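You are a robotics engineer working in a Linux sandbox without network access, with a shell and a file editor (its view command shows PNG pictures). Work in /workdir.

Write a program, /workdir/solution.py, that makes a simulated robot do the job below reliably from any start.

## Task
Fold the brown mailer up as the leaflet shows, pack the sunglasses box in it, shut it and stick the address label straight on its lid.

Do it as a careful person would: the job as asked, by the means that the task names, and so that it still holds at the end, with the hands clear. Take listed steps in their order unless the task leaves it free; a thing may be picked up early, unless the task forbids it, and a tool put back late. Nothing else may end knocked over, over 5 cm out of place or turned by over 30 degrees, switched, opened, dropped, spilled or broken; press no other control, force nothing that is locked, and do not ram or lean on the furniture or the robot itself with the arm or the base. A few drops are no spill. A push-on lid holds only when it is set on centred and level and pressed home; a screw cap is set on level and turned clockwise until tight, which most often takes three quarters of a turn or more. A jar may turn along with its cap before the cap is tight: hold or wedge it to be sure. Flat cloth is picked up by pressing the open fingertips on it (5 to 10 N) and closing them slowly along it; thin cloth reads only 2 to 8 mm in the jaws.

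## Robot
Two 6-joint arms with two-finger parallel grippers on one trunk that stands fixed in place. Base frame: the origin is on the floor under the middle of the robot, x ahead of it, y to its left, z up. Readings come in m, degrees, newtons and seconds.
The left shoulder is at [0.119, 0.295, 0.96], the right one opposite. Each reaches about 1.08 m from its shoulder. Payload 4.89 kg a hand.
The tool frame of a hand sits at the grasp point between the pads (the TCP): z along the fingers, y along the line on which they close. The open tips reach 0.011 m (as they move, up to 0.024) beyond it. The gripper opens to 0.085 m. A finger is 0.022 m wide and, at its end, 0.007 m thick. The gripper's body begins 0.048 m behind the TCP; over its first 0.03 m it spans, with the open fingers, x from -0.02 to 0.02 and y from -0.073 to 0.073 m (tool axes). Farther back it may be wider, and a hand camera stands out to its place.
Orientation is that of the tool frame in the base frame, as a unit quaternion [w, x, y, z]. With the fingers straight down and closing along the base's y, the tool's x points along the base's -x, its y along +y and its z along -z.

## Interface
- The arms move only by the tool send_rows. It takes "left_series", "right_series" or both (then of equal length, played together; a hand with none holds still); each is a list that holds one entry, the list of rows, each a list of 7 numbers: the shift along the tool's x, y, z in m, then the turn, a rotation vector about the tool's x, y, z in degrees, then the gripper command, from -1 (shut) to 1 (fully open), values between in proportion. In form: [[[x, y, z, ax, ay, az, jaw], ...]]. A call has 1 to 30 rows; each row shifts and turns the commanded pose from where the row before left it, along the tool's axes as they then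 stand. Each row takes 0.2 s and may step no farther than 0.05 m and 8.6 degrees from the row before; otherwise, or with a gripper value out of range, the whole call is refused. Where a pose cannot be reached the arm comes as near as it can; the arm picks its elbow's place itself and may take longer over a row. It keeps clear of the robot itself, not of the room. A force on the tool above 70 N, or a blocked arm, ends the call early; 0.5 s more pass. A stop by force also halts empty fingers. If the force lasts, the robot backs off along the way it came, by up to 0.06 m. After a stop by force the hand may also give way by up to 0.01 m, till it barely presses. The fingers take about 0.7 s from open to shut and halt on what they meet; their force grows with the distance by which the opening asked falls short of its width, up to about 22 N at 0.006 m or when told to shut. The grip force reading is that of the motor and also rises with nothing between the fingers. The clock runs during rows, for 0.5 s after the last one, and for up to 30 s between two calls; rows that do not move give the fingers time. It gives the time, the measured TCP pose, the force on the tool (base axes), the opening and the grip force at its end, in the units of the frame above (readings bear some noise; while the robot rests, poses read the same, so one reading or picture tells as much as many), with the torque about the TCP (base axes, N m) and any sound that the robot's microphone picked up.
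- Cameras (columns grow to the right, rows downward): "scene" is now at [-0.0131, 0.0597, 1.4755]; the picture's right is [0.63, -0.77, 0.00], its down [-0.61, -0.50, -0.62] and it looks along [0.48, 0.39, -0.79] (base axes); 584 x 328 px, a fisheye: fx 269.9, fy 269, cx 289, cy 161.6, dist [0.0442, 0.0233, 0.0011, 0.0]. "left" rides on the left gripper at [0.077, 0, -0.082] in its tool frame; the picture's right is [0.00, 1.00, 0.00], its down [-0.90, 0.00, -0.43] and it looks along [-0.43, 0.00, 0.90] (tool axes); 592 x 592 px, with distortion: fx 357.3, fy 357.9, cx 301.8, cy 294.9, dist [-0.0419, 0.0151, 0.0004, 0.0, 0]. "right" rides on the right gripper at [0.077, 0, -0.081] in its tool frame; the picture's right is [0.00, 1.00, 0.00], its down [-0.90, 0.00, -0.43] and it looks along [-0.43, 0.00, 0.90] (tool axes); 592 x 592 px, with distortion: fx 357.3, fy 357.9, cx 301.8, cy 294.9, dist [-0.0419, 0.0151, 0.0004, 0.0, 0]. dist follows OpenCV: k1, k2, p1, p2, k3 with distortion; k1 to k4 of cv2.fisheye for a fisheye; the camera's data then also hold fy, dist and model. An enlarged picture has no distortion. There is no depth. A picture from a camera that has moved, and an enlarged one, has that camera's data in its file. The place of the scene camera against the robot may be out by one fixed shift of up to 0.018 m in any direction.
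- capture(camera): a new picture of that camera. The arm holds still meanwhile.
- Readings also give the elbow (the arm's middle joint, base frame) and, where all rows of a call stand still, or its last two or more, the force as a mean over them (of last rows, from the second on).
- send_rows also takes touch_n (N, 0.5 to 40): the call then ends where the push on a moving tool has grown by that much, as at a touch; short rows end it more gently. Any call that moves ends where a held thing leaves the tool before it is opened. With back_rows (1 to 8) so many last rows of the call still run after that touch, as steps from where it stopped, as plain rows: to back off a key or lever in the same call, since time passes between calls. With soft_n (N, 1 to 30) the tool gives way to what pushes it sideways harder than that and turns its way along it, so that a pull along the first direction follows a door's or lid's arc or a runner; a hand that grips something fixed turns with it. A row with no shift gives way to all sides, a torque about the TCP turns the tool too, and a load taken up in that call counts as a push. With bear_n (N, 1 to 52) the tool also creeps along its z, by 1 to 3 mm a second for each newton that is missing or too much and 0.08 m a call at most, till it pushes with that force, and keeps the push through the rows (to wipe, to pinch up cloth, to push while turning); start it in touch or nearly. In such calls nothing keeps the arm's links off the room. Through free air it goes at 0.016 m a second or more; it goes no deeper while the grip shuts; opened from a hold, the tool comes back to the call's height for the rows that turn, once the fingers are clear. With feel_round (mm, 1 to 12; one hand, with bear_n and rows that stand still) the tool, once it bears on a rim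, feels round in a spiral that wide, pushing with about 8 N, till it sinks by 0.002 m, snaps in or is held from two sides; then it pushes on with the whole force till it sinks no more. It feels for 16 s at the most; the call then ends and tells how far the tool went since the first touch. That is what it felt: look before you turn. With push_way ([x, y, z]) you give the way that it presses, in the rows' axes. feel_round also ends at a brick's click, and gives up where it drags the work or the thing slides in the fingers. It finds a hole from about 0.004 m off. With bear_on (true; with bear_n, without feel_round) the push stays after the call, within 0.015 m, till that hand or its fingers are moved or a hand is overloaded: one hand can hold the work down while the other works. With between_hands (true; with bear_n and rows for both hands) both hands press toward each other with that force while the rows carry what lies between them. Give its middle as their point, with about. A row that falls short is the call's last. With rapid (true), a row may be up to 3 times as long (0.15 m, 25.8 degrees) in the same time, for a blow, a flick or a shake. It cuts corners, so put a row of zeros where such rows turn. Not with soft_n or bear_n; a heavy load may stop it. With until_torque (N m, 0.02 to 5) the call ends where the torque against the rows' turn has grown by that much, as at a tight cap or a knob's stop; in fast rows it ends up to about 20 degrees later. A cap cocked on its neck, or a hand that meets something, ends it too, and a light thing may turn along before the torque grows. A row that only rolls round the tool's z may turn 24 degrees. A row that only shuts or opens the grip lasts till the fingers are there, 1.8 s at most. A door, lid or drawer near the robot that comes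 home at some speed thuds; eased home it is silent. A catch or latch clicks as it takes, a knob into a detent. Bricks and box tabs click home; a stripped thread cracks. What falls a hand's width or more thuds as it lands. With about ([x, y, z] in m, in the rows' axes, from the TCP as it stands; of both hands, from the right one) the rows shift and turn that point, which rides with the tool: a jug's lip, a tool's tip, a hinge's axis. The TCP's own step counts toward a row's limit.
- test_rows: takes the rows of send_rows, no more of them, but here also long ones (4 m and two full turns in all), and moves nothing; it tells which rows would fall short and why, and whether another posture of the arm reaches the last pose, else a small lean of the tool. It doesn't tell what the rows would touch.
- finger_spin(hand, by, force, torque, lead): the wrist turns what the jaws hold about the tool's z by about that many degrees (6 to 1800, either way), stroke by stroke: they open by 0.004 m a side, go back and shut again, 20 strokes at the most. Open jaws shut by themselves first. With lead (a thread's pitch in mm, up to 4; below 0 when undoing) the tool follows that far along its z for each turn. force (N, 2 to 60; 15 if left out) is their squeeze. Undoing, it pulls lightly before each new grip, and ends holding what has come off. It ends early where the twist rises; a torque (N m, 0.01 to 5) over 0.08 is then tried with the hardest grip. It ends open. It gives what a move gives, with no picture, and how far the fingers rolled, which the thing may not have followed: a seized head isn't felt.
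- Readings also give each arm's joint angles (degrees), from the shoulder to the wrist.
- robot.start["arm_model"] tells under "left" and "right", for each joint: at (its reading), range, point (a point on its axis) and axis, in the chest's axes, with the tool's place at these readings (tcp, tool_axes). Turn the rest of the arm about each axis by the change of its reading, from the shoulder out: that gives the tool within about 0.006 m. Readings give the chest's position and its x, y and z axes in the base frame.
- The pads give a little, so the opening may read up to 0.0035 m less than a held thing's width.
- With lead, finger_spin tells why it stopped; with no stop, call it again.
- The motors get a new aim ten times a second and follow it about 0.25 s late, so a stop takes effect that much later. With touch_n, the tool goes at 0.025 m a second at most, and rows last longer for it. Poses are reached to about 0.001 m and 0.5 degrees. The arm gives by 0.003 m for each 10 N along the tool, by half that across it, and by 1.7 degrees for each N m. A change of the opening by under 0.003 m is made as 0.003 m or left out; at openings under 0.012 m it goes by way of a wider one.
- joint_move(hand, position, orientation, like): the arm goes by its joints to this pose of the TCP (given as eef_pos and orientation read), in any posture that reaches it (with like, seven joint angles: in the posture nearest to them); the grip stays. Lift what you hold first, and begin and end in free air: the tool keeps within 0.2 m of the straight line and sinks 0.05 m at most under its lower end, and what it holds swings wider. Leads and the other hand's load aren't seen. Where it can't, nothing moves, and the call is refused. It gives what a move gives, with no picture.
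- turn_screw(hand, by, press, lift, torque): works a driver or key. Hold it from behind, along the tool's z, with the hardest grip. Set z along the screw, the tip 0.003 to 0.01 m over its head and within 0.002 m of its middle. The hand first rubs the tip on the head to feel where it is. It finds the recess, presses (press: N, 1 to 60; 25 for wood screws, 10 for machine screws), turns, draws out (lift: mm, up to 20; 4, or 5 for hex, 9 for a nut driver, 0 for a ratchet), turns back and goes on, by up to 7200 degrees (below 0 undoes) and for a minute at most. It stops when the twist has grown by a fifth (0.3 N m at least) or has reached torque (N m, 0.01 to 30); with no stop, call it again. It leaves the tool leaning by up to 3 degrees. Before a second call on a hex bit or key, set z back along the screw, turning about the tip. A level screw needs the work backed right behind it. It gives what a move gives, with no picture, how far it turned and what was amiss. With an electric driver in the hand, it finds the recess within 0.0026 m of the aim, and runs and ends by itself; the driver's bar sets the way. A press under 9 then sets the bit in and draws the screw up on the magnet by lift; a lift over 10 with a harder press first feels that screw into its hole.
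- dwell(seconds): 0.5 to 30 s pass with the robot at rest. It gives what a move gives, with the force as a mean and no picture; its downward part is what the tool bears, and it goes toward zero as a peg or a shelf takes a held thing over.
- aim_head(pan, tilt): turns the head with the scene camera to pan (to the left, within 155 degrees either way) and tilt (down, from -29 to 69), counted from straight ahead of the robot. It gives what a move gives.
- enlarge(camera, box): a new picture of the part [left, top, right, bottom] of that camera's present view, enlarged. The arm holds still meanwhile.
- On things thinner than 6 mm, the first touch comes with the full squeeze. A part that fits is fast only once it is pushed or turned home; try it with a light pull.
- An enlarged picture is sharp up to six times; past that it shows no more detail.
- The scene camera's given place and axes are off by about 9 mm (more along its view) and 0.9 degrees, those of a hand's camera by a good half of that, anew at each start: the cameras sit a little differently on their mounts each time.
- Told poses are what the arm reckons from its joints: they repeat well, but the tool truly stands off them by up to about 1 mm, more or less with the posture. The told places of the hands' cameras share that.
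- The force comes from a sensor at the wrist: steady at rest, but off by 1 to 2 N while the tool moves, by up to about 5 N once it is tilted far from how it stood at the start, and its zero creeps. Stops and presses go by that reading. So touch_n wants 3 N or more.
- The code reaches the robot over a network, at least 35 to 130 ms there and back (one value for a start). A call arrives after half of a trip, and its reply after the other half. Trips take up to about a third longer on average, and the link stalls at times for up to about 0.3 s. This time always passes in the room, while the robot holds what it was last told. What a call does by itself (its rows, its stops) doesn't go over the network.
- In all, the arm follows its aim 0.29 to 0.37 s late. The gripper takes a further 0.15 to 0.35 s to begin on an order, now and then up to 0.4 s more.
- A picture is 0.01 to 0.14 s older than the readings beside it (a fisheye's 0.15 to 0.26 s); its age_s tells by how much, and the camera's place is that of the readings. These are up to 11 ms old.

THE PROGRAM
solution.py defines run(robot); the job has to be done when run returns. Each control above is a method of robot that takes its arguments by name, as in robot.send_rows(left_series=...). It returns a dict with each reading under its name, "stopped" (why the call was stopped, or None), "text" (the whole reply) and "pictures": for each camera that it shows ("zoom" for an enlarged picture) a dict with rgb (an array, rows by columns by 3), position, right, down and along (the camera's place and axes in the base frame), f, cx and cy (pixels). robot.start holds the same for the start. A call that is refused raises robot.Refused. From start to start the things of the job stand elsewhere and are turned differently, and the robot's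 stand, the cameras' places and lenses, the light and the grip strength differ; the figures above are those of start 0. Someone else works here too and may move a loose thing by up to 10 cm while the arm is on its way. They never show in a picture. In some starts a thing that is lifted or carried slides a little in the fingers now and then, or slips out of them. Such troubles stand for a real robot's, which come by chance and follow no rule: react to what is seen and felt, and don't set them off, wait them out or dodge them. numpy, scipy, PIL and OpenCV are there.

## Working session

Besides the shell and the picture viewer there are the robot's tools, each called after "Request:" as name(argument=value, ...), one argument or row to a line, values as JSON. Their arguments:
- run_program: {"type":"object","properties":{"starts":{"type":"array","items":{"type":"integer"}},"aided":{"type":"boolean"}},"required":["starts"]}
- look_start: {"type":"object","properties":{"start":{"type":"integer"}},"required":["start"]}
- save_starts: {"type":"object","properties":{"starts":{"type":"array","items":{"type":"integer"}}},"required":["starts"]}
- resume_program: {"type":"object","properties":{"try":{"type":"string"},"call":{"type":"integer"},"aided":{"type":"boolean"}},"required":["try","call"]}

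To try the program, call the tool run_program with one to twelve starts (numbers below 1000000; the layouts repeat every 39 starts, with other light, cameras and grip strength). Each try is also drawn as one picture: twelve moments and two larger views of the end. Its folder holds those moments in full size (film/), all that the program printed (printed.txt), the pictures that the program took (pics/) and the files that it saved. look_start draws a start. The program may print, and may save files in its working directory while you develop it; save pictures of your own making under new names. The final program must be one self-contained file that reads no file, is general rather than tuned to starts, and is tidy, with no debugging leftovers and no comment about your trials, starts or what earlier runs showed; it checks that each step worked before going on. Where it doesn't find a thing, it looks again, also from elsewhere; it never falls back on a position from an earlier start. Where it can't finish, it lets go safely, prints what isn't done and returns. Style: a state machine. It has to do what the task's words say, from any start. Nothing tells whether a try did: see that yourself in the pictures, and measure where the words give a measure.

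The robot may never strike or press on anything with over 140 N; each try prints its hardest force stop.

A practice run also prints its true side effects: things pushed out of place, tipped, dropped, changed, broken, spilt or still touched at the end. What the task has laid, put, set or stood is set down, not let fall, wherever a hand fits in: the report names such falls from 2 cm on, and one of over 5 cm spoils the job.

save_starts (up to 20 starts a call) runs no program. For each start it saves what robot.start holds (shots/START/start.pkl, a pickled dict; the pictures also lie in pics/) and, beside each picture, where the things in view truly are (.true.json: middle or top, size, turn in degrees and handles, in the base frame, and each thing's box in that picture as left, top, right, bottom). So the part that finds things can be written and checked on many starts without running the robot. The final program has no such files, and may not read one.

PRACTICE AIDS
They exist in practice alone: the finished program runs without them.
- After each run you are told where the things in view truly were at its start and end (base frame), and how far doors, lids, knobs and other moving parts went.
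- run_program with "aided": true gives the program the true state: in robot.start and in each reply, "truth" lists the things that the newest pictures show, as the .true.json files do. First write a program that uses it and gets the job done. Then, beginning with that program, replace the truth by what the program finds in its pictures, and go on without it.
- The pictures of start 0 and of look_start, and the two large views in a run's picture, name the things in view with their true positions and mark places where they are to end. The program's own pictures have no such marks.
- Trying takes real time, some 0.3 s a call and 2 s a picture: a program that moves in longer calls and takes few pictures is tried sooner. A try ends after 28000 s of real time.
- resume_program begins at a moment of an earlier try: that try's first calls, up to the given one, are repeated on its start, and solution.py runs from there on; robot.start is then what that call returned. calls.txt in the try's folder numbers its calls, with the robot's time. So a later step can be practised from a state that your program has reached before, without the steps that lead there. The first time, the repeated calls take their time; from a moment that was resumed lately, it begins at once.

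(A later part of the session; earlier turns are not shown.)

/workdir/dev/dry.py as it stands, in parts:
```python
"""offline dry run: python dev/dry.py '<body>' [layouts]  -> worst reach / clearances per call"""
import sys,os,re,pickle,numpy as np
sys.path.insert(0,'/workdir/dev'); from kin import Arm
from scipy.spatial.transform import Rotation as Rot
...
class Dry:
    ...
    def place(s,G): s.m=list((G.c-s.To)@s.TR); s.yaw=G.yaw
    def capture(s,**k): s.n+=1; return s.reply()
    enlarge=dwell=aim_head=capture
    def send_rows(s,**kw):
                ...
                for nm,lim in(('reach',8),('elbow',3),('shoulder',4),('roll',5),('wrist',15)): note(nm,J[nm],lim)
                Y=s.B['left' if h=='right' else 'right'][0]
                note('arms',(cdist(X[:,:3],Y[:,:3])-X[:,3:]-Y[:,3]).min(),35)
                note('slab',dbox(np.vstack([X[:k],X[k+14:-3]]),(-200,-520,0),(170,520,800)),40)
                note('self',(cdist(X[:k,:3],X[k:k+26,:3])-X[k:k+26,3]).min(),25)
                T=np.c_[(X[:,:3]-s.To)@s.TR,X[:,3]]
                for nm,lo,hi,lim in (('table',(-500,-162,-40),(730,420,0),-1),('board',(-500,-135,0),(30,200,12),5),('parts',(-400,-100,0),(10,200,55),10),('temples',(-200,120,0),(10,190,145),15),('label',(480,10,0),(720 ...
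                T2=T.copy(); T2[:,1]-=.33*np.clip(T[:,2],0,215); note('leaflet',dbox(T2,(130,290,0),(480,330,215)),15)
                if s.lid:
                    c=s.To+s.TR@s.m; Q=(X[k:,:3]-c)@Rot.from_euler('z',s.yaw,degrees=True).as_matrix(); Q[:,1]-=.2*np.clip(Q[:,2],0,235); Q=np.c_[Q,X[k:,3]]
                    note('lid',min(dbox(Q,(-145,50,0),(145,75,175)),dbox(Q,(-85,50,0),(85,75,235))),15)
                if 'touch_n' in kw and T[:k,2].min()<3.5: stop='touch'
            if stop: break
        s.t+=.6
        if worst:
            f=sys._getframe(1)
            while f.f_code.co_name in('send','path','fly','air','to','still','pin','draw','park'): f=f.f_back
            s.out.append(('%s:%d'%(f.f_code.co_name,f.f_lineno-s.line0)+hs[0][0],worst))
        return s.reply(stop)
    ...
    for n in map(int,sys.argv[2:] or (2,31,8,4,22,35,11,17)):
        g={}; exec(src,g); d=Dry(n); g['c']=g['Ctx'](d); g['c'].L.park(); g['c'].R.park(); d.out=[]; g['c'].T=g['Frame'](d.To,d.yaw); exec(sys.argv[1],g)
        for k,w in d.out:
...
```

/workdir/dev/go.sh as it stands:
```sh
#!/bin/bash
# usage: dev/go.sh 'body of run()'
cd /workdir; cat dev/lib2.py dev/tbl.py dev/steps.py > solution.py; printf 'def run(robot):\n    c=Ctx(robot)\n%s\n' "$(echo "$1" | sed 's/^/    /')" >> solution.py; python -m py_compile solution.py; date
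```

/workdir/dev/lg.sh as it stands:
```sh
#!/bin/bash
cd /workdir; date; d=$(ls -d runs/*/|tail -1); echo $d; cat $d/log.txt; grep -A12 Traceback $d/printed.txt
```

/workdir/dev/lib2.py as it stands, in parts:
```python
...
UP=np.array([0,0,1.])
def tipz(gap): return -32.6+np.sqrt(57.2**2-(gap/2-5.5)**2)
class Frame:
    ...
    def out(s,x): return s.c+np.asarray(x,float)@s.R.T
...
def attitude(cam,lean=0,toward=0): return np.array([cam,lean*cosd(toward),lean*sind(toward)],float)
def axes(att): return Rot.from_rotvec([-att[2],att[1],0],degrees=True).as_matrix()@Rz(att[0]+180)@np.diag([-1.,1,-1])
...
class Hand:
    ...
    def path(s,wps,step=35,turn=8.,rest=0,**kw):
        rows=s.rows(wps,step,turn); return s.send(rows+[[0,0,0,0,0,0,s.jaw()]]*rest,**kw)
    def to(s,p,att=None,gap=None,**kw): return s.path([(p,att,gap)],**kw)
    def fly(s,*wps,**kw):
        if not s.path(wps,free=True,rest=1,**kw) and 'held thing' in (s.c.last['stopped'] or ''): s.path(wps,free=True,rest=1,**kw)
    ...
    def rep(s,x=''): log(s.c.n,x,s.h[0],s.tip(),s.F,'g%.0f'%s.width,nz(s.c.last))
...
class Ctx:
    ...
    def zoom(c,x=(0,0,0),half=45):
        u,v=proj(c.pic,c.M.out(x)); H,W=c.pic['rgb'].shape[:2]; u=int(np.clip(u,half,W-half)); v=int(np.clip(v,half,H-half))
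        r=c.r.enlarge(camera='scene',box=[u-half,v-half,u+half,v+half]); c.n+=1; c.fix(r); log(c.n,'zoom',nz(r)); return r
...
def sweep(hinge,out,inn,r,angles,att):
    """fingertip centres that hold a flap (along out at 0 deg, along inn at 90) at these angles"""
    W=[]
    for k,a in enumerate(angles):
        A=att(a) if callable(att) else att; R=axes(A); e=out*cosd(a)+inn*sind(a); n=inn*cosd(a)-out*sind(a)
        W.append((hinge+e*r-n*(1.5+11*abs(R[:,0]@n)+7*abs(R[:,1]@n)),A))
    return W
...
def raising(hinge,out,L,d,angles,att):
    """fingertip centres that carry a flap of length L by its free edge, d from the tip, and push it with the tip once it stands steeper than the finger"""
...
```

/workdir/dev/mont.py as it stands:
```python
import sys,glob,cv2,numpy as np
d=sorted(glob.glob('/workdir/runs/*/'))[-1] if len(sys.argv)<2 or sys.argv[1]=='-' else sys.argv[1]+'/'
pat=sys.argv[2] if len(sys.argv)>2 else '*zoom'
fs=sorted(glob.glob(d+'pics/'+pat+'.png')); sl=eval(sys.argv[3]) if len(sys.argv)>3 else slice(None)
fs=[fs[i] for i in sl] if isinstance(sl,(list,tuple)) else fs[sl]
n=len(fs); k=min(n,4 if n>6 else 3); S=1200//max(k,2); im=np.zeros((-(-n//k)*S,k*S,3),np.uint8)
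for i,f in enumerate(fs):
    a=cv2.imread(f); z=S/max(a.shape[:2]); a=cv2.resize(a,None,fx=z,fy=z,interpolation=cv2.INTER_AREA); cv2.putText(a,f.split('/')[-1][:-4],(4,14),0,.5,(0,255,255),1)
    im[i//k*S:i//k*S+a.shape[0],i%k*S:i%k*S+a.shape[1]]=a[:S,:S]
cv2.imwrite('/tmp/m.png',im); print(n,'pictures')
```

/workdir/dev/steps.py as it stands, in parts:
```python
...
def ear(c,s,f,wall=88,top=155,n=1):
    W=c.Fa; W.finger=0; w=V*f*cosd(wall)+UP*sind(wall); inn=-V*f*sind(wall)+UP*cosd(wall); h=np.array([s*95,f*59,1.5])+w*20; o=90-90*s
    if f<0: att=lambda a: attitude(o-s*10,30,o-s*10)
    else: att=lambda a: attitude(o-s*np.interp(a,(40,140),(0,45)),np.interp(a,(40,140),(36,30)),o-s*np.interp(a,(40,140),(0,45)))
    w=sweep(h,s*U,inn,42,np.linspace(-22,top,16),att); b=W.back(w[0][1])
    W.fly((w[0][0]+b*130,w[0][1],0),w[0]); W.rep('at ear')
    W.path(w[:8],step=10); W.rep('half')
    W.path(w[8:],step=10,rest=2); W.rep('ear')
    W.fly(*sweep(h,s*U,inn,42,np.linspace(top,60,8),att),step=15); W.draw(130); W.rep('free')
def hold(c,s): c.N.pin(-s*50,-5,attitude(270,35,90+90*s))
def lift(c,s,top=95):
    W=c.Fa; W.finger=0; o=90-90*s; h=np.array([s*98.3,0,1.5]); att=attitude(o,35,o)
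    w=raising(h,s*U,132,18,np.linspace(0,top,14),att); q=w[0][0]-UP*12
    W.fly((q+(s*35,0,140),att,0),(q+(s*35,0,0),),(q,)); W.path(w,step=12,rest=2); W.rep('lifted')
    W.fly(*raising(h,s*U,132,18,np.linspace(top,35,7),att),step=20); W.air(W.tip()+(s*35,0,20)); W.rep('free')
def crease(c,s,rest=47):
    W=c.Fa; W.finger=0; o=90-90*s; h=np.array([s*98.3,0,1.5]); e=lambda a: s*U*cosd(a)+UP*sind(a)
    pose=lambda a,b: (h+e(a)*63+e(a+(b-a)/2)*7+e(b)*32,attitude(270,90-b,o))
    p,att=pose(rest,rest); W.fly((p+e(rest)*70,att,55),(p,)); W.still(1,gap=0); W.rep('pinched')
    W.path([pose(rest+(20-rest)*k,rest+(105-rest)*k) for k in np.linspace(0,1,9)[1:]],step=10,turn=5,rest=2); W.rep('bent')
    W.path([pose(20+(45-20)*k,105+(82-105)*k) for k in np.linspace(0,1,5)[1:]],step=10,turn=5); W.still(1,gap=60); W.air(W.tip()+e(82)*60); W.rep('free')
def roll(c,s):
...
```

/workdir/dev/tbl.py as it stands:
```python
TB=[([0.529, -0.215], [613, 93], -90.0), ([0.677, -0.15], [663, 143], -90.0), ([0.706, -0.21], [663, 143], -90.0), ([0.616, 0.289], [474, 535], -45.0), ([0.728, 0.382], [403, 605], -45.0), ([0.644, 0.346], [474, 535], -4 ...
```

View /tmp/m.png

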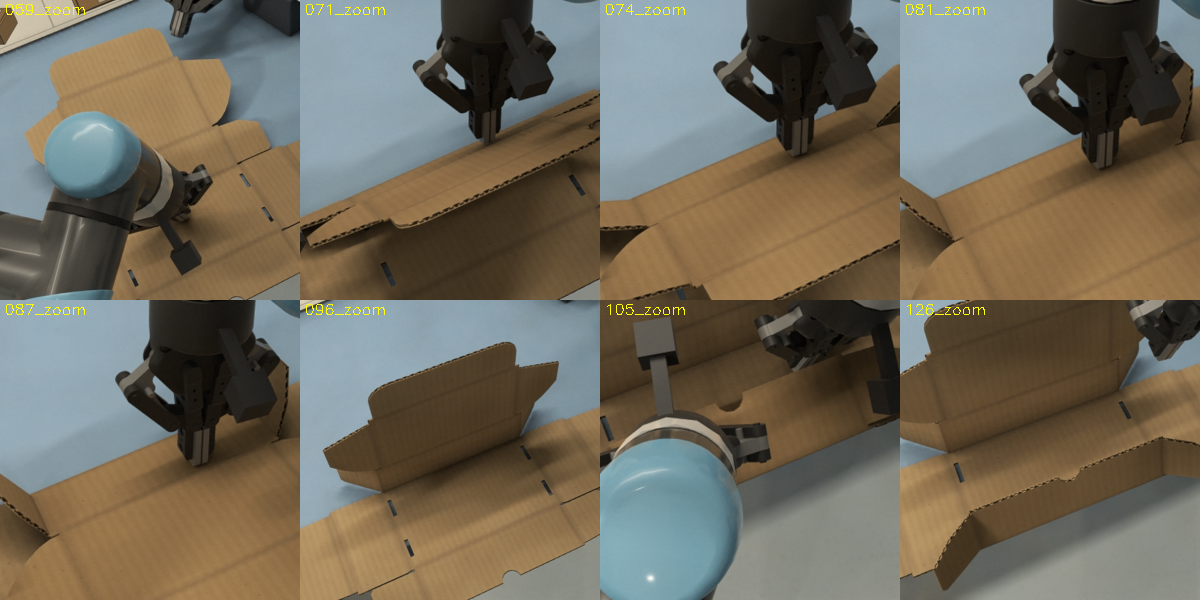

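```bash
cd /workdir
python - <<'E'
s=open('dev/steps.py').read()
s=s.replace("w=sweep(h,s*U,inn,42,np.linspace(-22,top,16),att)","w=sweep(h,s*U,inn,42,np.linspace(-62,top,18),att)").replace("W.path(w[:8],step=10); W.rep('half')","W.path(w[:10],step=10); W.rep('half')").replace("W.path(w[8:],step=10,rest=2)","W.path(w[10:],step=10,rest=2)")
a=s.index('def lift'); b=s.index('def crease')
s=s[:a]+'''def lift(c,s,top=125):
    W=c.Fa; W.finger=0; o=90-90*s; h=np.array([s*98.3,0,1.5]); att=attitude(o,35,o)
    w=raising(h,s*U,132,18,np.linspace(0,90,13),att); q=w[0][0]-UP*12
    W.fly((q+(s*35,0,140),att,0),(q+(s*35,0,0),),(q,)); W.path(w,step=12,rest=2); W.rep('lifted')
    for p in ((90,104),(80,100),(70,94),(62,85)): W.to((s*p[0],0,p[1]),step=6,rest=2); W.rep()
    c.zoom((s*90,0,40),22)
    W.fly(((s*100,0,110),),((s*200,0,110),),step=20); W.rep('free')
'''+s[b:]
open('dev/steps.py','w').write(s)
E
dev/go.sh "c.T=Frame((613,93),-90); s=-1
carry(c,station(c,s)); hold(c,s); log('HELD',c.n); c.zoom((-90,0,30),30); ear(c,s,-1); ear(c,s,1); c.zoom((-90,0,30),25); log('EARS',c.n)
lift(c,s); c.zoom((-120,0,30),30); log('LIFT',c.n)
W=c.Fa; o=90-90*s; W.use(attitude(270),s*U); P=lambda u,z,l,g: ((s*u,0,z),attitude(270,l,o),g)
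W.fly(P(215,110,30,50),P(215,90,50,50),P(190,35,55,50)); W.rep('start')
W.path([P(160,45,55,50),P(130,55,55,50),P(102,52,48,46),P(101,52,25,42)],step=8,turn=5,rest=2); W.rep()
for w in (P(101,55,0,38),P(101,45,0,33),P(101,41,0,29),P(101,39,0,25),P(101,37,0,21),P(101,36,0,17),P(101,36,0,13),P(101,36,0,4)):
    W.path([w],step=6,turn=4,rest=3); W.rep(); 
    if w[2] in (29,21,4): c.zoom((s*90,0,40),20)
W.to(*P(110,36,0,30),rest=3); W.rep('open'); W.air((s*110,0,120)); c.zoom((s*90,0,30),20)"
```

```text
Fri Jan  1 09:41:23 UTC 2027
```

Request:
resume_program(
  try="runs/024_start2",
  call=95,
  aided=true,
)

```text
start 2: the program ran to its end; ended at 352 s after 47 calls; force stops 0; side effects: po mailer right side is still touched; picture: runs/025_start2/film.png
truly, at the start (base frame, m): brown mailer middle [0.529, -0.215, 0.741], turned -86.0 degrees; sunglasses box middle [0.608, -0.525, 0.758], turned -19.0 degrees; brown mailer inside top [0.533, -0.215, 0.743], turned -86.0 degrees; address label middle [0.771, -0.518, 0.815], turned -73.0 degrees; brown mailer right front ear middle [0.448, -0.341, 0.741], turned to -0.0 degrees (shut 90.0, open 0.0); brown mailer right inner wall middle [0.542, -0.414, 0.741], turned to 0.0 degrees (shut 90.0, open 0.0); brown mailer right wall top middle [0.539, -0.38, 0.741], turned to 0.0 degrees (shut 90.0, open 0.0); brown mailer right outer wall middle [0.537, -0.345, 0.741], turned to -0.0 degrees (shut 90.0, open 0.0); brown mailer left wall top middle [0.519, -0.05, 0.741], turned to 0.0 degrees (shut 90.0, open 0.0); brown mailer left inner wall middle [0.517, -0.016, 0.741], turned to 0.0 degrees (shut 90.0, open 0.0); brown mailer left outer wall middle [0.521, -0.085, 0.741], turned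 to -0.0 degrees (shut 90.0, open 0.0); brown mailer left back ear middle [0.611, -0.089, 0.741], turned to 0.0 degrees (shut 90.0, open 0.0); ear grip middle [0.613, 0.093, 0.764], turned -90.0 degrees; brow pad middle [0.543, 0.093, 0.754], turned -90.0 degrees; brown mailer left front ear middle [0.433, -0.1, 0.741], turned to -0.0 degrees (shut 90.0, open 0.0); side shield middle [0.686, 0.093, 0.772], turned -90.0 degrees
truly, at the end (base frame, m): brown mailer middle [0.527, -0.121, 0.742], turned -40.0 degrees; sunglasses box middle [0.608, -0.525, 0.758], turned -19.0 degrees; brown mailer inside top [0.53, -0.118, 0.743], turned -40.0 degrees; address label middle [0.771, -0.518, 0.815], turned -73.0 degrees; brown mailer right front ear middle [0.569, -0.252, 0.772], turned to -34.0 degrees (shut 90.0, open 0.0); brown mailer right outer wall middle [0.626, -0.205, 0.741], turned to -0.0 degrees (shut 90.0, open 0.0); brown mailer left lid wing middle [0.484, -0.001, 0.863], turned to -0.0 degrees (shut 90.0, open 0.0); brown mailer right wall top middle [0.653, -0.227, 0.742], turned to 0.8 degrees (shut 90.0, open 0.0); brown mailer right inner wall middle [0.679, -0.25, 0.742], turned to 0.9 degrees (shut 90.0, open 0.0); brown mailer left back ear middle [0.475, -0.031, 0.773], turned to 83.7 degrees (shut 90.0, open 0.0); brown mailer front wall middle [0.49, -0.165, 0.773], turned to 92.1 degrees (shut 90.0, open 0.0); brown mailer lid middle [0.568, -0.073, 0.862], turned to 0.8 degrees (shut 90.0, open 0.0); brown mailer left front ear middle [0.423, -0.078, 0.771], turned to 60.9 degrees (shut 90.0, open 0.0); brown mailer right back ear middle [0.665, -0.135, 0.771], turned to -42.2 degrees (shut 90.0, open 0.0); brown mailer tuck flap middle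 [0.569, -0.071, 0.947], turned to 1.1 degrees (shut 90.0, open 0.0); brown mailer right lid wing middle [0.652, -0.144, 0.863], turned to 0.8 degrees (shut 90.0, open 0.0)
truly, parts that move: brown mailer right front ear turns from 90 (shut) to 0 (open) degrees: -0 at the start, -60.7 to -0 on the way, -34 at the end; brown mailer right inner wall turns from 90 (shut) to 0 (open) degrees: 0 at the start, 0 to 0.9 on the way, 0.9 at the end; brown mailer right wall top turns from 90 (shut) to 0 (open) degrees: 0 at the start, 0 to 0.8 on the way, 0.8 at the end; brown mailer right outer wall turns from 90 (shut) to 0 (open) degrees: -0 at the start, -0.1 to 0.3 on the way, -0 at the end; brown mailer left wall top turns from 90 (shut) to 0 (open) degrees: 0 at the start, -0.9 to 32.3 on the way, 29.9 at the end; brown mailer left inner wall turns from 90 (shut) to 0 (open) degrees: 0 at the start, -0.4 to 0 on the way, -0.4 at the end; brown mailer left outer wall turns from 90 (shut) to 0 (open) degrees: -0 at the start, -1.3 to 0.1 on the way, -0 at the end; brown mailer left back ear turns from 90 (shut) to 0 (open) degrees: 0 at the start, -74.2 to 158.2 on the way, 83.7 at the end
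```

```bash
cd /workdir; dev/lg.sh; python dev/mont.py - '*zoom' 'slice(1,None)'
```

```text
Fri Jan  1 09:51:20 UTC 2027
runs/025_start2/
3 held r [ 30.  -59.8  30.5] [-0.1 -0.9 -0.2] g3 bw=96 fw=90 lfe=-34 lid=1 rbe=-42 rfe=-34 tuck=1
  moved [-0.8  0.6] 0.35747303605268144
7 zoom bw=95 fw=89 lbe=-42 lfe=-34 lid=1 rbe=-42 rfe=-34 tuck=1
HELD 10
  moved [-51.6  16.3] 10.0
11 zoom bw=99 fw=89 lfe=-34 lid=2 rbe=-42 rfe=-34 riw=1 rlidwing=1 rwt=1 tuck=1
12 at ear l [-103.4 -102.7   19.8] [-1.   1.1 -0.3] g0 bw=99 fw=89 lfe=-34 lwt=-1 rbe=-42 rfe=-34 riw=1 rlidwing=1 rwt=1
13 half l [-131.2  -34.7   22.4] [-1.4  0.  -1.4] g0 fw=93 lbe=-42 lfe=47 lwt=-1 rbe=-42 rfe=-34 riw=1 rwt=1
14 ear l [-63.2 -32.6  24. ] [-7.9  5.2  3.6] g0 bw=99 fw=80 lbe=-42 lfe=147 lwt=-1 rbe=-42 rfe=-35 riw=1 rwt=1
16 free l [-188.1  -41.6  141.9] [-0.6  1.6 -0.9] g0 bw=98 fw=81 lfe=77 lwt=-1 rbe=-42 rfe=-35 riw=1 rlidwing=1 rwt=1
17 at ear l [-104.   103.9   22. ] [-6.4  5.9  5. ] g0 bw=96 fw=81 lbe=-44 lwt=-1 rbe=-42 rfe=-34 riw=1 rwt=1
18 half l [-130.4   34.1   21.7] [-2.6  1.9 -0.9] g0 fw=81 lbe=41 lfe=77 lwt=-1 rbe=-42 rfe=-34 riw=1 rwt=1
19 ear l [-61.4  29.7  22.1] [-1.7  0.2 -0.7] g0 bw=87 fw=83 lbe=158 lfe=77 lwt=-1 lid=1 rfe=-34 riw=1 rwt=1
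21 free l [-199.9   17.2  141.4] [-1.1  1.7 -0.8] g0 bw=85 fw=83 lbe=84 lwt=-1 rbe=-42 rfe=-34 riw=1 rlidwing=1 rwt=1
  moved [ 1.3 -2.9] 2.0
22 zoom bw=85 fw=83 lbe=84 lwt=-1 rbe=-42 rfe=-34 riw=1 rlidwing=1 rwt=1
EARS 22
24 lifted l [-109.    -0.1  114. ] [-1.1  1.6 -1.4] g0 fw=88 lbe=84 lfe=65 low=-1 lwt=32 rbe=-42 rfe=-34 riw=1 rwt=1
25  l [-90.3  -0.2 103. ] [-1.4  2.2 -0.1] g0 fw=88 lbe=84 lfe=65 low=-1 lwt=32 lid=1 rbe=-42 rfe=-34 riw=1 rwt=1
26  l [-80.   -0.   99.4] [-0.7  1.5 -0.8] g0 fw=88 lbe=84 lfe=65 low=-1 lwt=32 lid=1 rbe=-42 rfe=-34 riw=1 rwt=1
27  l [-69.8   0.1  93. ] [-2.   1.4 -0.2] g0 bw=88 fw=88 lbe=84 lfe=65 low=-1 lid=1 rbe=-42 rfe=-34 riw=1 rwt=1
28  l [-62.1   0.7  84.2] [-1.1  1.9 -1. ] g0 bw=88 fw=88 lbe=84 lfe=65 low=-1 lid=1 rbe=-42 rfe=-34 riw=1 rwt=1
29 zoom bw=88 fw=88 lbe=84 lfe=65 low=-1 lid=1 rbe=-42 rfe=-34 riw=1 rwt=1
30 free l [-200.1    0.2  109.5] [-0.5  1.5 -0.5] g0 fw=88 lfe=65 low=-1 lwt=32 rbe=-42 rfe=-34 riw=1 rlidwing=1 rwt=1
31 zoom fw=88 lfe=65 low=-1 lwt=32 rbe=-42 rfe=-34 riw=1 rlidwing=1 rwt=1
LIFT 31
32 start l [-190.2    0.1   33.8] [-2.5  2.1 -1.9] g50 fw=88 lbe=84 lfe=65 low=-1 lwt=30 rbe=-42 rfe=-34 riw=1 rwt=1
33  l [-101.    -0.2   51.4] [-1.1  1.3 -0.8] g43 fw=87 lbe=84 lfe=83 lwt=30 lid=1 rfe=-34 riw=1 rwt=1
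34  l [-101.2    0.5   54.2] [-0.8  0.2 -0.5] g37 bw=88 fw=87 lbe=84 lfe=77 lwt=30 lid=1 rfe=-34 riw=1 rwt=1
35  l [-101.5    1.6   46.3] [-1.8  4.2  5.3] g33 bw=88 fw=92 lbe=85 lfe=78 lwt=30 lid=1 rfe=-34 riw=1 rwt=1
36  l [-100.6    1.7   45.4] [ 0.2  5.3 11.9] g30 bw=88 fw=92 lbe=86 lfe=78 lwt=30 lid=1 rfe=-34 riw=1 rwt=1
37 zoom bw=88 fw=92 lbe=86 lfe=78 lwt=30 lid=1 rfe=-34 riw=1 rwt=1
38  l [-101.2    0.2   39.5] [-0.8  1.7  3.7] g25 bw=88 fw=92 lbe=85 lfe=73 lwt=30 rfe=-34 riw=1 rwt=1
39  l [-100.     0.4   39. ] [1.3 2.7 6.2] g21 bw=88 fw=92 lbe=87 lfe=72 lwt=30 rfe=-34 riw=1 rwt=1
  moved [0. 0.] 1.0
40 zoom bw=88 fw=92 lbe=87 lfe=72 lwt=30 rfe=-34 riw=1 rwt=1
41  l [-100.3    2.1   38.8] [0.3 4.7 9.1] g17 bw=88 fw=92 lbe=86 lfe=72 lwt=30 rfe=-34 riw=1 rwt=1
42  l [-100.6    2.    38.9] [-0.5  4.6  9.6] g13 bw=88 fw=92 lbe=86 lfe=72 lwt=30 rfe=-34 riw=1 rwt=1
43  l [-100.5    1.5   38.8] [0.5 4.4 8.4] g4 bw=88 fw=92 lbe=86 lfe=71 lwt=30 rfe=-34 riw=1 rwt=1
44 zoom bw=88 fw=92 lbe=86 lfe=71 lwt=30 rfe=-34 riw=1 rwt=1
45 open l [-110.7    0.2   35.1] [-0.1  0.7 -0.3] g30 bw=88 fw=92 lbe=84 lfe=61 lwt=30 rfe=-34 riw=1 rwt=1
47 zoom fw=92 lbe=84 lfe=61 lid=1 rbe=-42 rfe=-34 riw=1 rlidwing=1 rwt=1 tuck=1
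9 pictures
```

View /tmp/m.png

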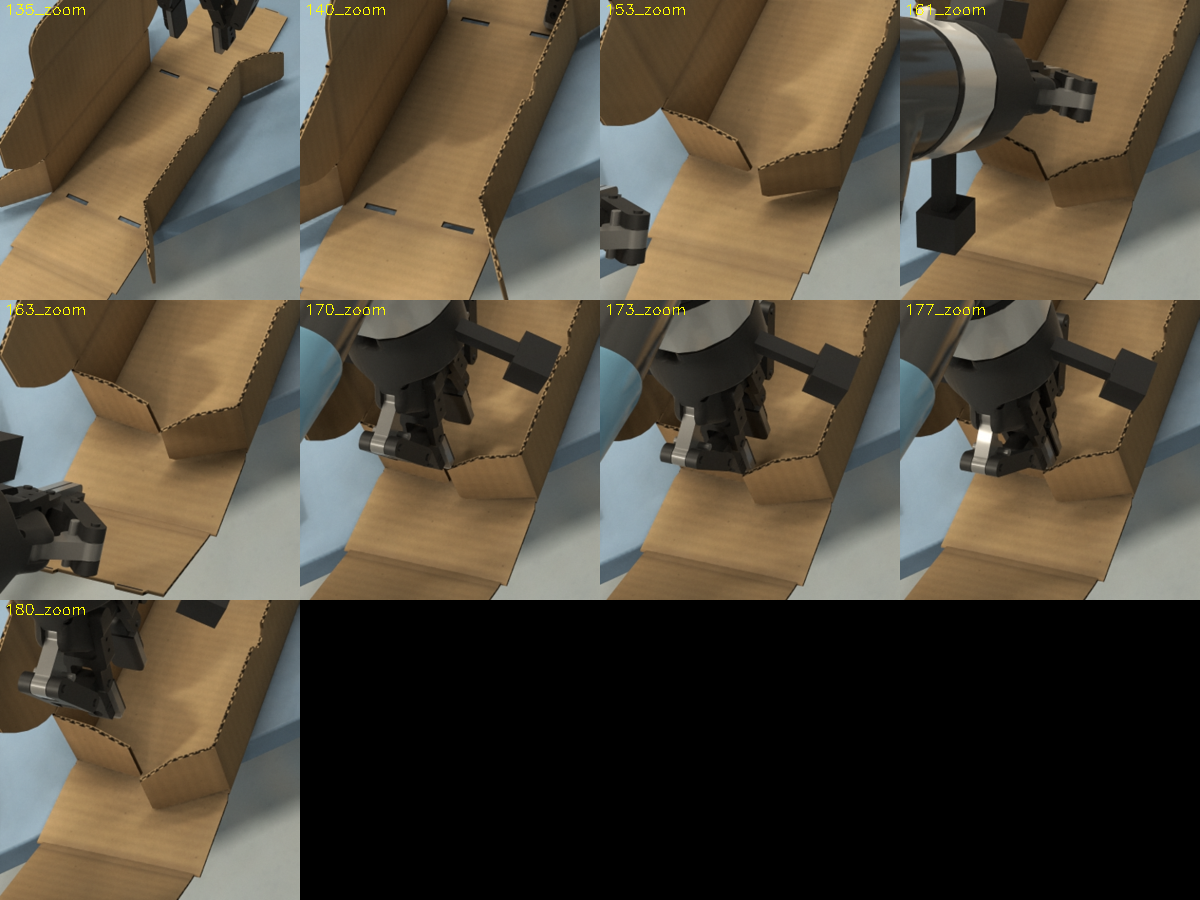

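View /workdir/runs/025_start2/film.png

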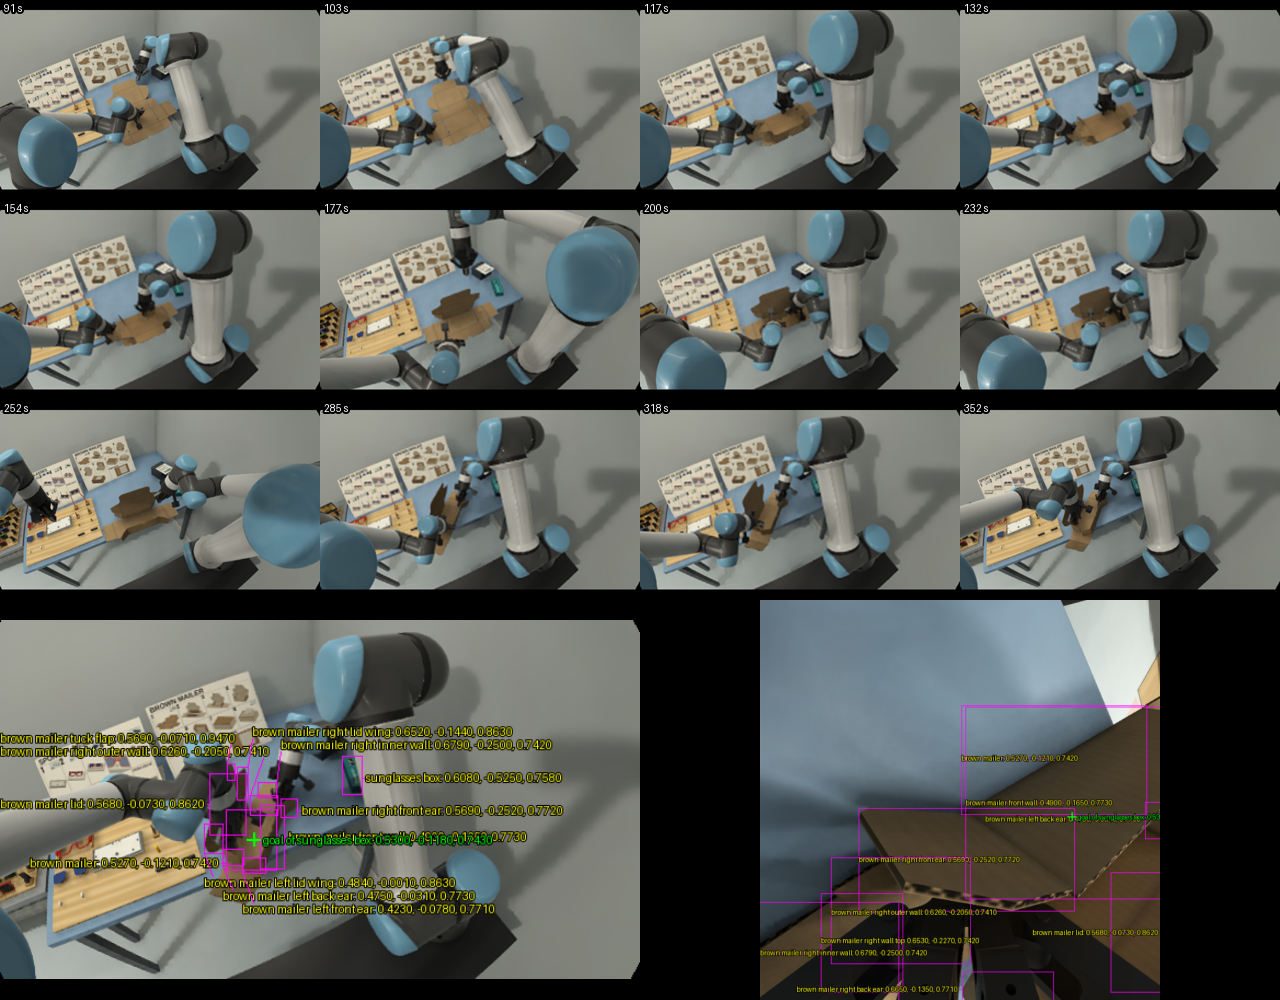

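```bash
cd /workdir; cat > dev/card.py <<'E'
import numpy as np, cv2
from scipy.spatial.transform import Rotation as Rot
def mir(P): return P+[(-u,v) for u,v in P[::-1]]
def mirv(P): return P+[(u,-v) for u,v in P[::-1]]
PAN={'base':(None,None,None,mir([(98.3,-59),(98.3,59)])),
 'fw':('base',(0,-59),(-1,0),mir([(0,-111),(8,-114),(11,-122),(95,-122),(95,-59)])),
 'bw':('base',(0,59),(1,0),mir([(95,59),(95,121.7)])),
 'lid':('bw',(0,121.7),(1,0),mir([(87.3,121.7),(87.3,236.6)])),
 'tuck':('lid',(0,236.6),(1,0),mir([(83,236.6),(83,276),(77,290),(63,296)]))}
for k,s in(('l',-1),('r',1)):
    m=lambda P:[(s*u,v) for u,v in P]
    for n,f in(('f',-1),('b',1)): PAN[k+n+'e']=(n+'w',(s*95,0),(0,-s),m([(u,f*v) for u,v in[(95,62.5),(150,62.5),(150,105),(123,119.5),(95,119.5)]]))
    PAN[k+'ow']=('base',(s*98.3,0),(0,-s),m(mirv([(98.3,60.5),(161.3,60.5)])))
    PAN[k+'wt']=(k+'ow',(s*161.3,0),(0,-s),m(mirv([(161.3,56),(168.3,56)])))
    PAN[k+'iw']=(k+'wt',(s*168.3,0),(0,-s),m(mirv([(168.3,55),(230.5,53.5)])))
    PAN[k+'wing']=('lid',(s*87.3,0),(0,-s),m([(87.3,125),(90,125),(115,135),(130,153),(142,175),(142,215),(90,232),(87.3,232)]))
def pose(n,A):
    par,p,ax,_=PAN[n]
    if par is None: return np.eye(3),np.zeros(3)
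    R,t=pose(par,A); p=np.array([*p,1.5]); r=Rot.from_rotvec(np.array([*ax,0.])*A.get(n,0),degrees=True).as_matrix()
    return R@r,t+R@(p-r@p)
def poly(n,A):
    R,t=pose(n,A); P=np.array(PAN[n][3],float); return np.c_[P,np.full(len(P),1.5)]@R.T+t
def _pts(P):
    P=np.array(P,np.float32); E=np.vstack([np.linspace(a,b,int(np.hypot(*(b-a))/5)+2) for a,b in zip(P,np.roll(P,-1,0))])
    G=[(x,y) for x in np.arange(P[:,0].min(),P[:,0].max(),9) for y in np.arange(P[:,1].min(),P[:,1].max(),9) if cv2.pointPolygonTest(P,(float(x),float(y)),False)>0]
    Q=np.vstack([E,np.reshape(G,(-1,2))]); return np.c_[Q,np.full(len(Q),1.5)]
PTS={n:_pts(v[3]) for n,v in PAN.items()}
def points(n,A): R,t=pose(n,A); return PTS[n]@R.T+t
def parts(g):
    t=-32.6+np.sqrt(57.2**2-(g/2-5.5)**2); k=g/85; h=g/2
    B=[('pad',(-11,h,-t),(11,h+7,-t+37.5)),('back',(-7.3,h+7,-t+6),(7.3,h+13.5,-t+38)),('body',(-21,-44,62),(21,44,100)),('body',(-20,-20,48),(20,20,70)),
       ('block',(-58,-20,83),(-30,20,125)),('cam',(65,-14,83),(100,14,120)),('cam',(20,-12,100),(65,12,120))]
    b0=-t+37.5; bs=np.linspace(b0,80+15*k,9)
    for a,b in zip(bs,bs[1:]):
        m=(a+b)/2; y=np.interp(m,(b0,25+10*k,45,65,80+15*k),(h+20,30+48*k,48+30*k,66+12*k,55+23*k)); yi=np.interp(m,(b0,50),(h,5)); x=np.interp(m,(15,35,70),(15,18,20))
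        B.append(('link',(-x,yi,a),(x,y,b)))
    return B
def clear(Q,g):
    """Q: points in tool frame -> {part: (distance, index)}"""
    X=np.c_[Q[:,0],abs(Q[:,1]),-Q[:,2]]; out={}
    def note(n,d):
        D=np.linalg.norm(np.maximum(d,0),axis=1)+np.minimum(d.max(1),0); i=D.argmin(); out[n]=min(out.get(n,(1e9,0)),(D[i]-1.5,i))
    for n,lo,hi in parts(g): note(n,np.maximum(np.array(lo)-X,X-np.array(hi)))
    note('wrist',np.c_[np.hypot(X[:,0],X[:,1])-np.where(X[:,2]>140,42,38),np.maximum(95-X[:,2],X[:,2]-290)])
    return out
E
python - <<'E'
s=open('dev/dry.py').read()
s=s.replace("from kin import Arm","from kin import Arm; import card")
s=s.replace("    def capture(s,**k)","""    A=None; skip=()
    def set(s,skip='',**A):
        s.A={**(s.A or {}),**A}; P=[(n,card.points(n,s.A)) for n in card.PAN if n not in skip.split() and not(n=='base' or n[1:] in('ow','wt','iw') and not s.A.get(n[0]+'ow'))]
        s.cp=np.vstack([p for n,p in P]); s.cn=sum([[n]*len(p) for n,p in P],[])
    def capture(s,**k)""")
a=s.index("                if s.lid:"); b=s.index("                if 'touch_n'")
s=s[:a]+"""                if s.A is not None:
                    c=s.To+s.TR@s.m; Mr=Rot.from_euler('z',s.yaw,degrees=True).as_matrix(); Pw=s.cp@Mr.T+c
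                    for part,(dd,j) in card.clear((Pw-p*1000)@R,s.g[h]).items(): note(part+'/'+s.cn[j],dd,2 if part in('pad','back') else 7)
                    D=cdist(Pw[::3],X[k:,:3])-X[k:,3]; note('arm/card',D.min(),15)
"""+s[b:]
s=s.replace("g={}; exec(src,g); d=Dry(n);","g={}; exec(src,g); g['d']=d=Dry(n);")
open('dev/dry.py','w').write(s)
E
python dev/dry.py 's=-1 if c.N.side>0 else 1; k="l" if s<0 else "r"; d.set(skip="fw",bw=96,fw=92,lfe=-34,rfe=-34,lbe=-42,rbe=-42); carry(c,station(c,s)); d.set(); hold(c,s); d.set(skip=k+"fe"); ear(c,s,-1); d.set(skip=k+"be",**{k+"fe":80}); ear(c,s,1); d.set(**{k+"be":80}); lift(c,s)' 2 22; cat -n dev/steps.py | sed -n 56,85p | cut -c1-150
```

```text
calls 30 time 74
carry:64r link/lid -5(2); arm/card -35(2); body/lid -19(2); wrist/tuck -42(2); block/lid -14(2); pad/lid 2(2); back/lid -1(2); cam/lid 4(2); pad/bw -4(2); back/bw -1(2)
hold:74r block/rwing -11(2); arm/card 8(2); wrist/rwing 6(2)
ear:72l link/lwing -4(2); link/fw -6(2); block/lwing -1(2); back/lfe -3(2); link/lfe -5(2); body/lwing 4(2); pad/lfe -2(2); block/lid 0(2)
ear:73l link/fw -6(2); link/lwing -4(2); body/lwing 4(2); block/lid 0(2); block/lwing -1(2); pad/lfe -1(2); link/lfe -4(2); back/lfe -3(2)
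ear:70l link/lwing 2(2)
ear:71l link/lwing 2(2); block/lwing 3(2)
lift:78l slab 30(2); link/lwing 3(2)
lift:79l link/lwing -6(2); body/lwing -4(2)
lift:81l body/lwing -3(2); link/lwing -6(2)
carry:61l pad/tuck -5(22); back/tuck -2(22); link/tuck -5(22)
carry:64l cam/lid -13(22); cam/lwing -13(22); arm/card -30(22); wrist/tuck -36(22); link/lid -4(22); body/lid -10(22)
hold:74l link/tuck 5(22); block/lwing -11(22); arm/card 8(22); wrist/lwing 6(22)
ear:72r link/rwing -4(22); link/fw -6(22); block/rwing -1(22); back/rfe -3(22); link/rfe -5(22); body/rwing 4(22); pad/rfe -2(22); block/lid 3(22)
ear:73r link/fw -6(22); link/rwing -4(22); body/rwing 4(22); block/lid 3(22); block/rwing -1(22); pad/rfe -1(22); link/rfe -4(22); back/rfe -3(22)
ear:70r link/rwing 2(22)
ear:71r link/rwing 2(22); block/rwing 3(22)
lift:78r link/rwing 3(22)
lift:79r link/rwing -6(22); body/rwing -4(22)
lift:81r body/rwing -3(22); link/rwing -6(22)
    56	def station(c,s):
    57	    p=c.T.out((262,-65,0)); d=c.Fa.base-p; return Frame(p,np.degrees(np.arctan2(d[1],d[0]))-(90-90*s)-3)
    58	def carry(c,G,wall=90):
    59	    H=c.N; H.finger=0; M=c.M; a=wrap(G.yaw-c.T.yaw)-wrap(M.yaw-c.T.yaw); w=-V*cosd(wall)+UP*sind(wall)
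    60	    cam=min((0,180),key=lambda k:abs(wrap(k+M.yaw+a/2-H.mid()))); att=attitude(cam,90-wall,270); p=np.array([30,-59,1.5])+w*30
    61	    H.fly((p+w*130,att,45),(p,)); H.still(1,gap=0); H.rep('held'); W=[]
    62	    for k in np.linspace(0,1,13)[1:]:
    63	        W.append((M.into(M.c+(G.c-M.c)*k**2)+Rz(a*k)@p,attitude(cam+a*k,90-wall,270+a*k)))
    64	    H.path(W,step=20,turn=6); H.still(1,gap=40); c.M=G; getattr(type(c.r),'place',lambda *a:0)(c.r,G); H.air(p+w*130); c.zoom()
    65	def ear(c,s,f,wall=88,top=155,n=1):
    66	    W=c.Fa; W.finger=0; w=V*f*cosd(wall)+UP*sind(wall); inn=-V*f*sind(wall)+UP*cosd(wall); h=np.array([s*95,f*59,1.5])+w*20; o=90-90*s
    67	    if f<0: att=lambda a: attitude(o-s*10,30,o-s*10)
    68	    else: att=lambda a: attitude(o-s*np.interp(a,(40,140),(0,45)),np.interp(a,(40,140),(36,30)),o-s*np.interp(a,(40,140),(0,45)))
    69	    w=sweep(h,s*U,inn,42,np.linspace(-62,top,18),att); b=W.back(w[0][1])
    70	    W.fly((w[0][0]+b*130,w[0][1],0),w[0]); W.rep('at ear')
    71	    W.path(w[:10],step=10); W.rep('half')
    72	    W.path(w[10:],step=10,rest=2); W.rep('ear')
    73	    W.fly(*sweep(h,s*U,inn,42,np.linspace(top,60,8),att),step=15); W.draw(130); W.rep('free')
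    74	def hold(c,s): c.N.pin(-s*50,-5,attitude(270,35,90+90*s))
    75	def lift(c,s,top=125):
    76	    W=c.Fa; W.finger=0; o=90-90*s; h=np.array([s*98.3,0,1.5]); att=attitude(o,35,o)
    77	    w=raising(h,s*U,132,18,np.linspace(0,90,13),att); q=w[0][0]-UP*12
    78	    W.fly((q+(s*35,0,140),att,0),(q+(s*35,0,0),),(q,)); W.path(w,step=12,rest=2); W.rep('lifted')
    79	    for p in ((90,104),(80,100),(70,94),(62,85)): W.to((s*p[0],0,p[1]),step=6,rest=2); W.rep()
    80	    c.zoom((s*90,0,40),22)
    81	    W.fly(((s*100,0,110),),((s*200,0,110),),step=20); W.rep('free')
    82	def crease(c,s,rest=47):
    83	    W=c.Fa; W.finger=0; o=90-90*s; h=np.array([s*98.3,0,1.5]); e=lambda a: s*U*cosd(a)+UP*sind(a)
    84	    pose=lambda a,b: (h+e(a)*63+e(a+(b-a)/2)*7+e(b)*32,attitude(270,90-b,o))
    85	    p,att=pose(rest,rest); W.fly((p+e(rest)*70,att,55),(p,)); W.still(1,gap=0); W.rep('pinched')
```

```bash
cd /workdir
cat > dev/opt.py <<'E'
import sys,os; sys.path.insert(0,'/workdir/dev'); os.chdir('/tmp'); import card
exec(open('/workdir/dev/lib2.py').read())
from scipy.optimize import differential_evolution as de
def cloud(A,names=None): 
    P=[(n,card.points(n,A)) for n in (names or card.PAN)]; return np.vstack([p for n,p in P]),np.array(sum([[n]*len(p) for n,p in P],[]))
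def clr(tip,att,cl,g=0,touch=(),finger=0):
    R=axes(att); p=tip-R@np.array([0,finger*g/2,tipz(g)]); P,N=cl; t=np.isin(N,touch)
    a=[(d+(8 if k in('pad','back') else 0),k+'/'+N[~t][i]) for k,(d,i) in card.clear((P[~t]-p)@R,g).items()]
    if t.any(): a+=[(d+6,k+'/'+N[t][i]) for k,(d,i) in card.clear((P[t]-p)@R,g).items() if k not in('pad','back')]
    return min(a)
E
cat > /tmp/o1.py <<'E'
exec(open('/workdir/dev/opt.py').read())
s=-1
for f,k in((-1,'lfe'),(1,'lbe')):
    angs=[-40,0,45,90,125,160]; CL=[cloud({'fw':90,'bw':93,'lfe':90,'lbe':-20,k:a},['fw','bw','lid','lwing','lfe','lbe','tuck']) for a in angs]
    def ev(x,show=False):
        att=lambda a: attitude(*[np.interp(a,(0,160),(x[i],x[i+3])) for i in range(3)])
        w=sweep(np.array([s*95,f*59,x[6]]),s*U,-V*f,44,angs,att); r=[clr(p,A,cl,touch=[k]) for (p,A),cl in zip(w,CL)]
        if show: print([('%.0f'%d,n) for d,n in r])
        return -min(r)[0]+.02*(abs(x[0]-x[3])+abs(x[2]-x[5]))+.05*(x[1]+x[4])+.1*x[6]
    r=de(ev,[(150,290),(0,45),(150,260)]*2+[(18,36)],maxiter=14,popsize=7,seed=1,polish=False); print(k,r.x,r.fun); ev(r.x,True)
E
time python /tmp/o1.py
```

```text
lfe [257.2  17.  242.9 267.9   1.4 225.4  35.9] -8.136564023037929
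[('25', 'link/lfe'), ('24', 'link/lfe'), ('19', 'link/lfe'), ('15', 'link/lfe'), ('13', 'block/lwing'), ('13', 'link/fw')]
lbe [284.2  29.7 176.6 242.4  23.7 256.9  29.4] 4.278215977505061
[('11', 'cam/lwing'), ('11', 'link/lwing'), ('5', 'link/lwing'), ('8', 'link/lfe'), ('4', 'link/lfe'), ('4', 'block/lid')]
real	0m18.274s
user	0m18.290s
sys	0m0.067s
```

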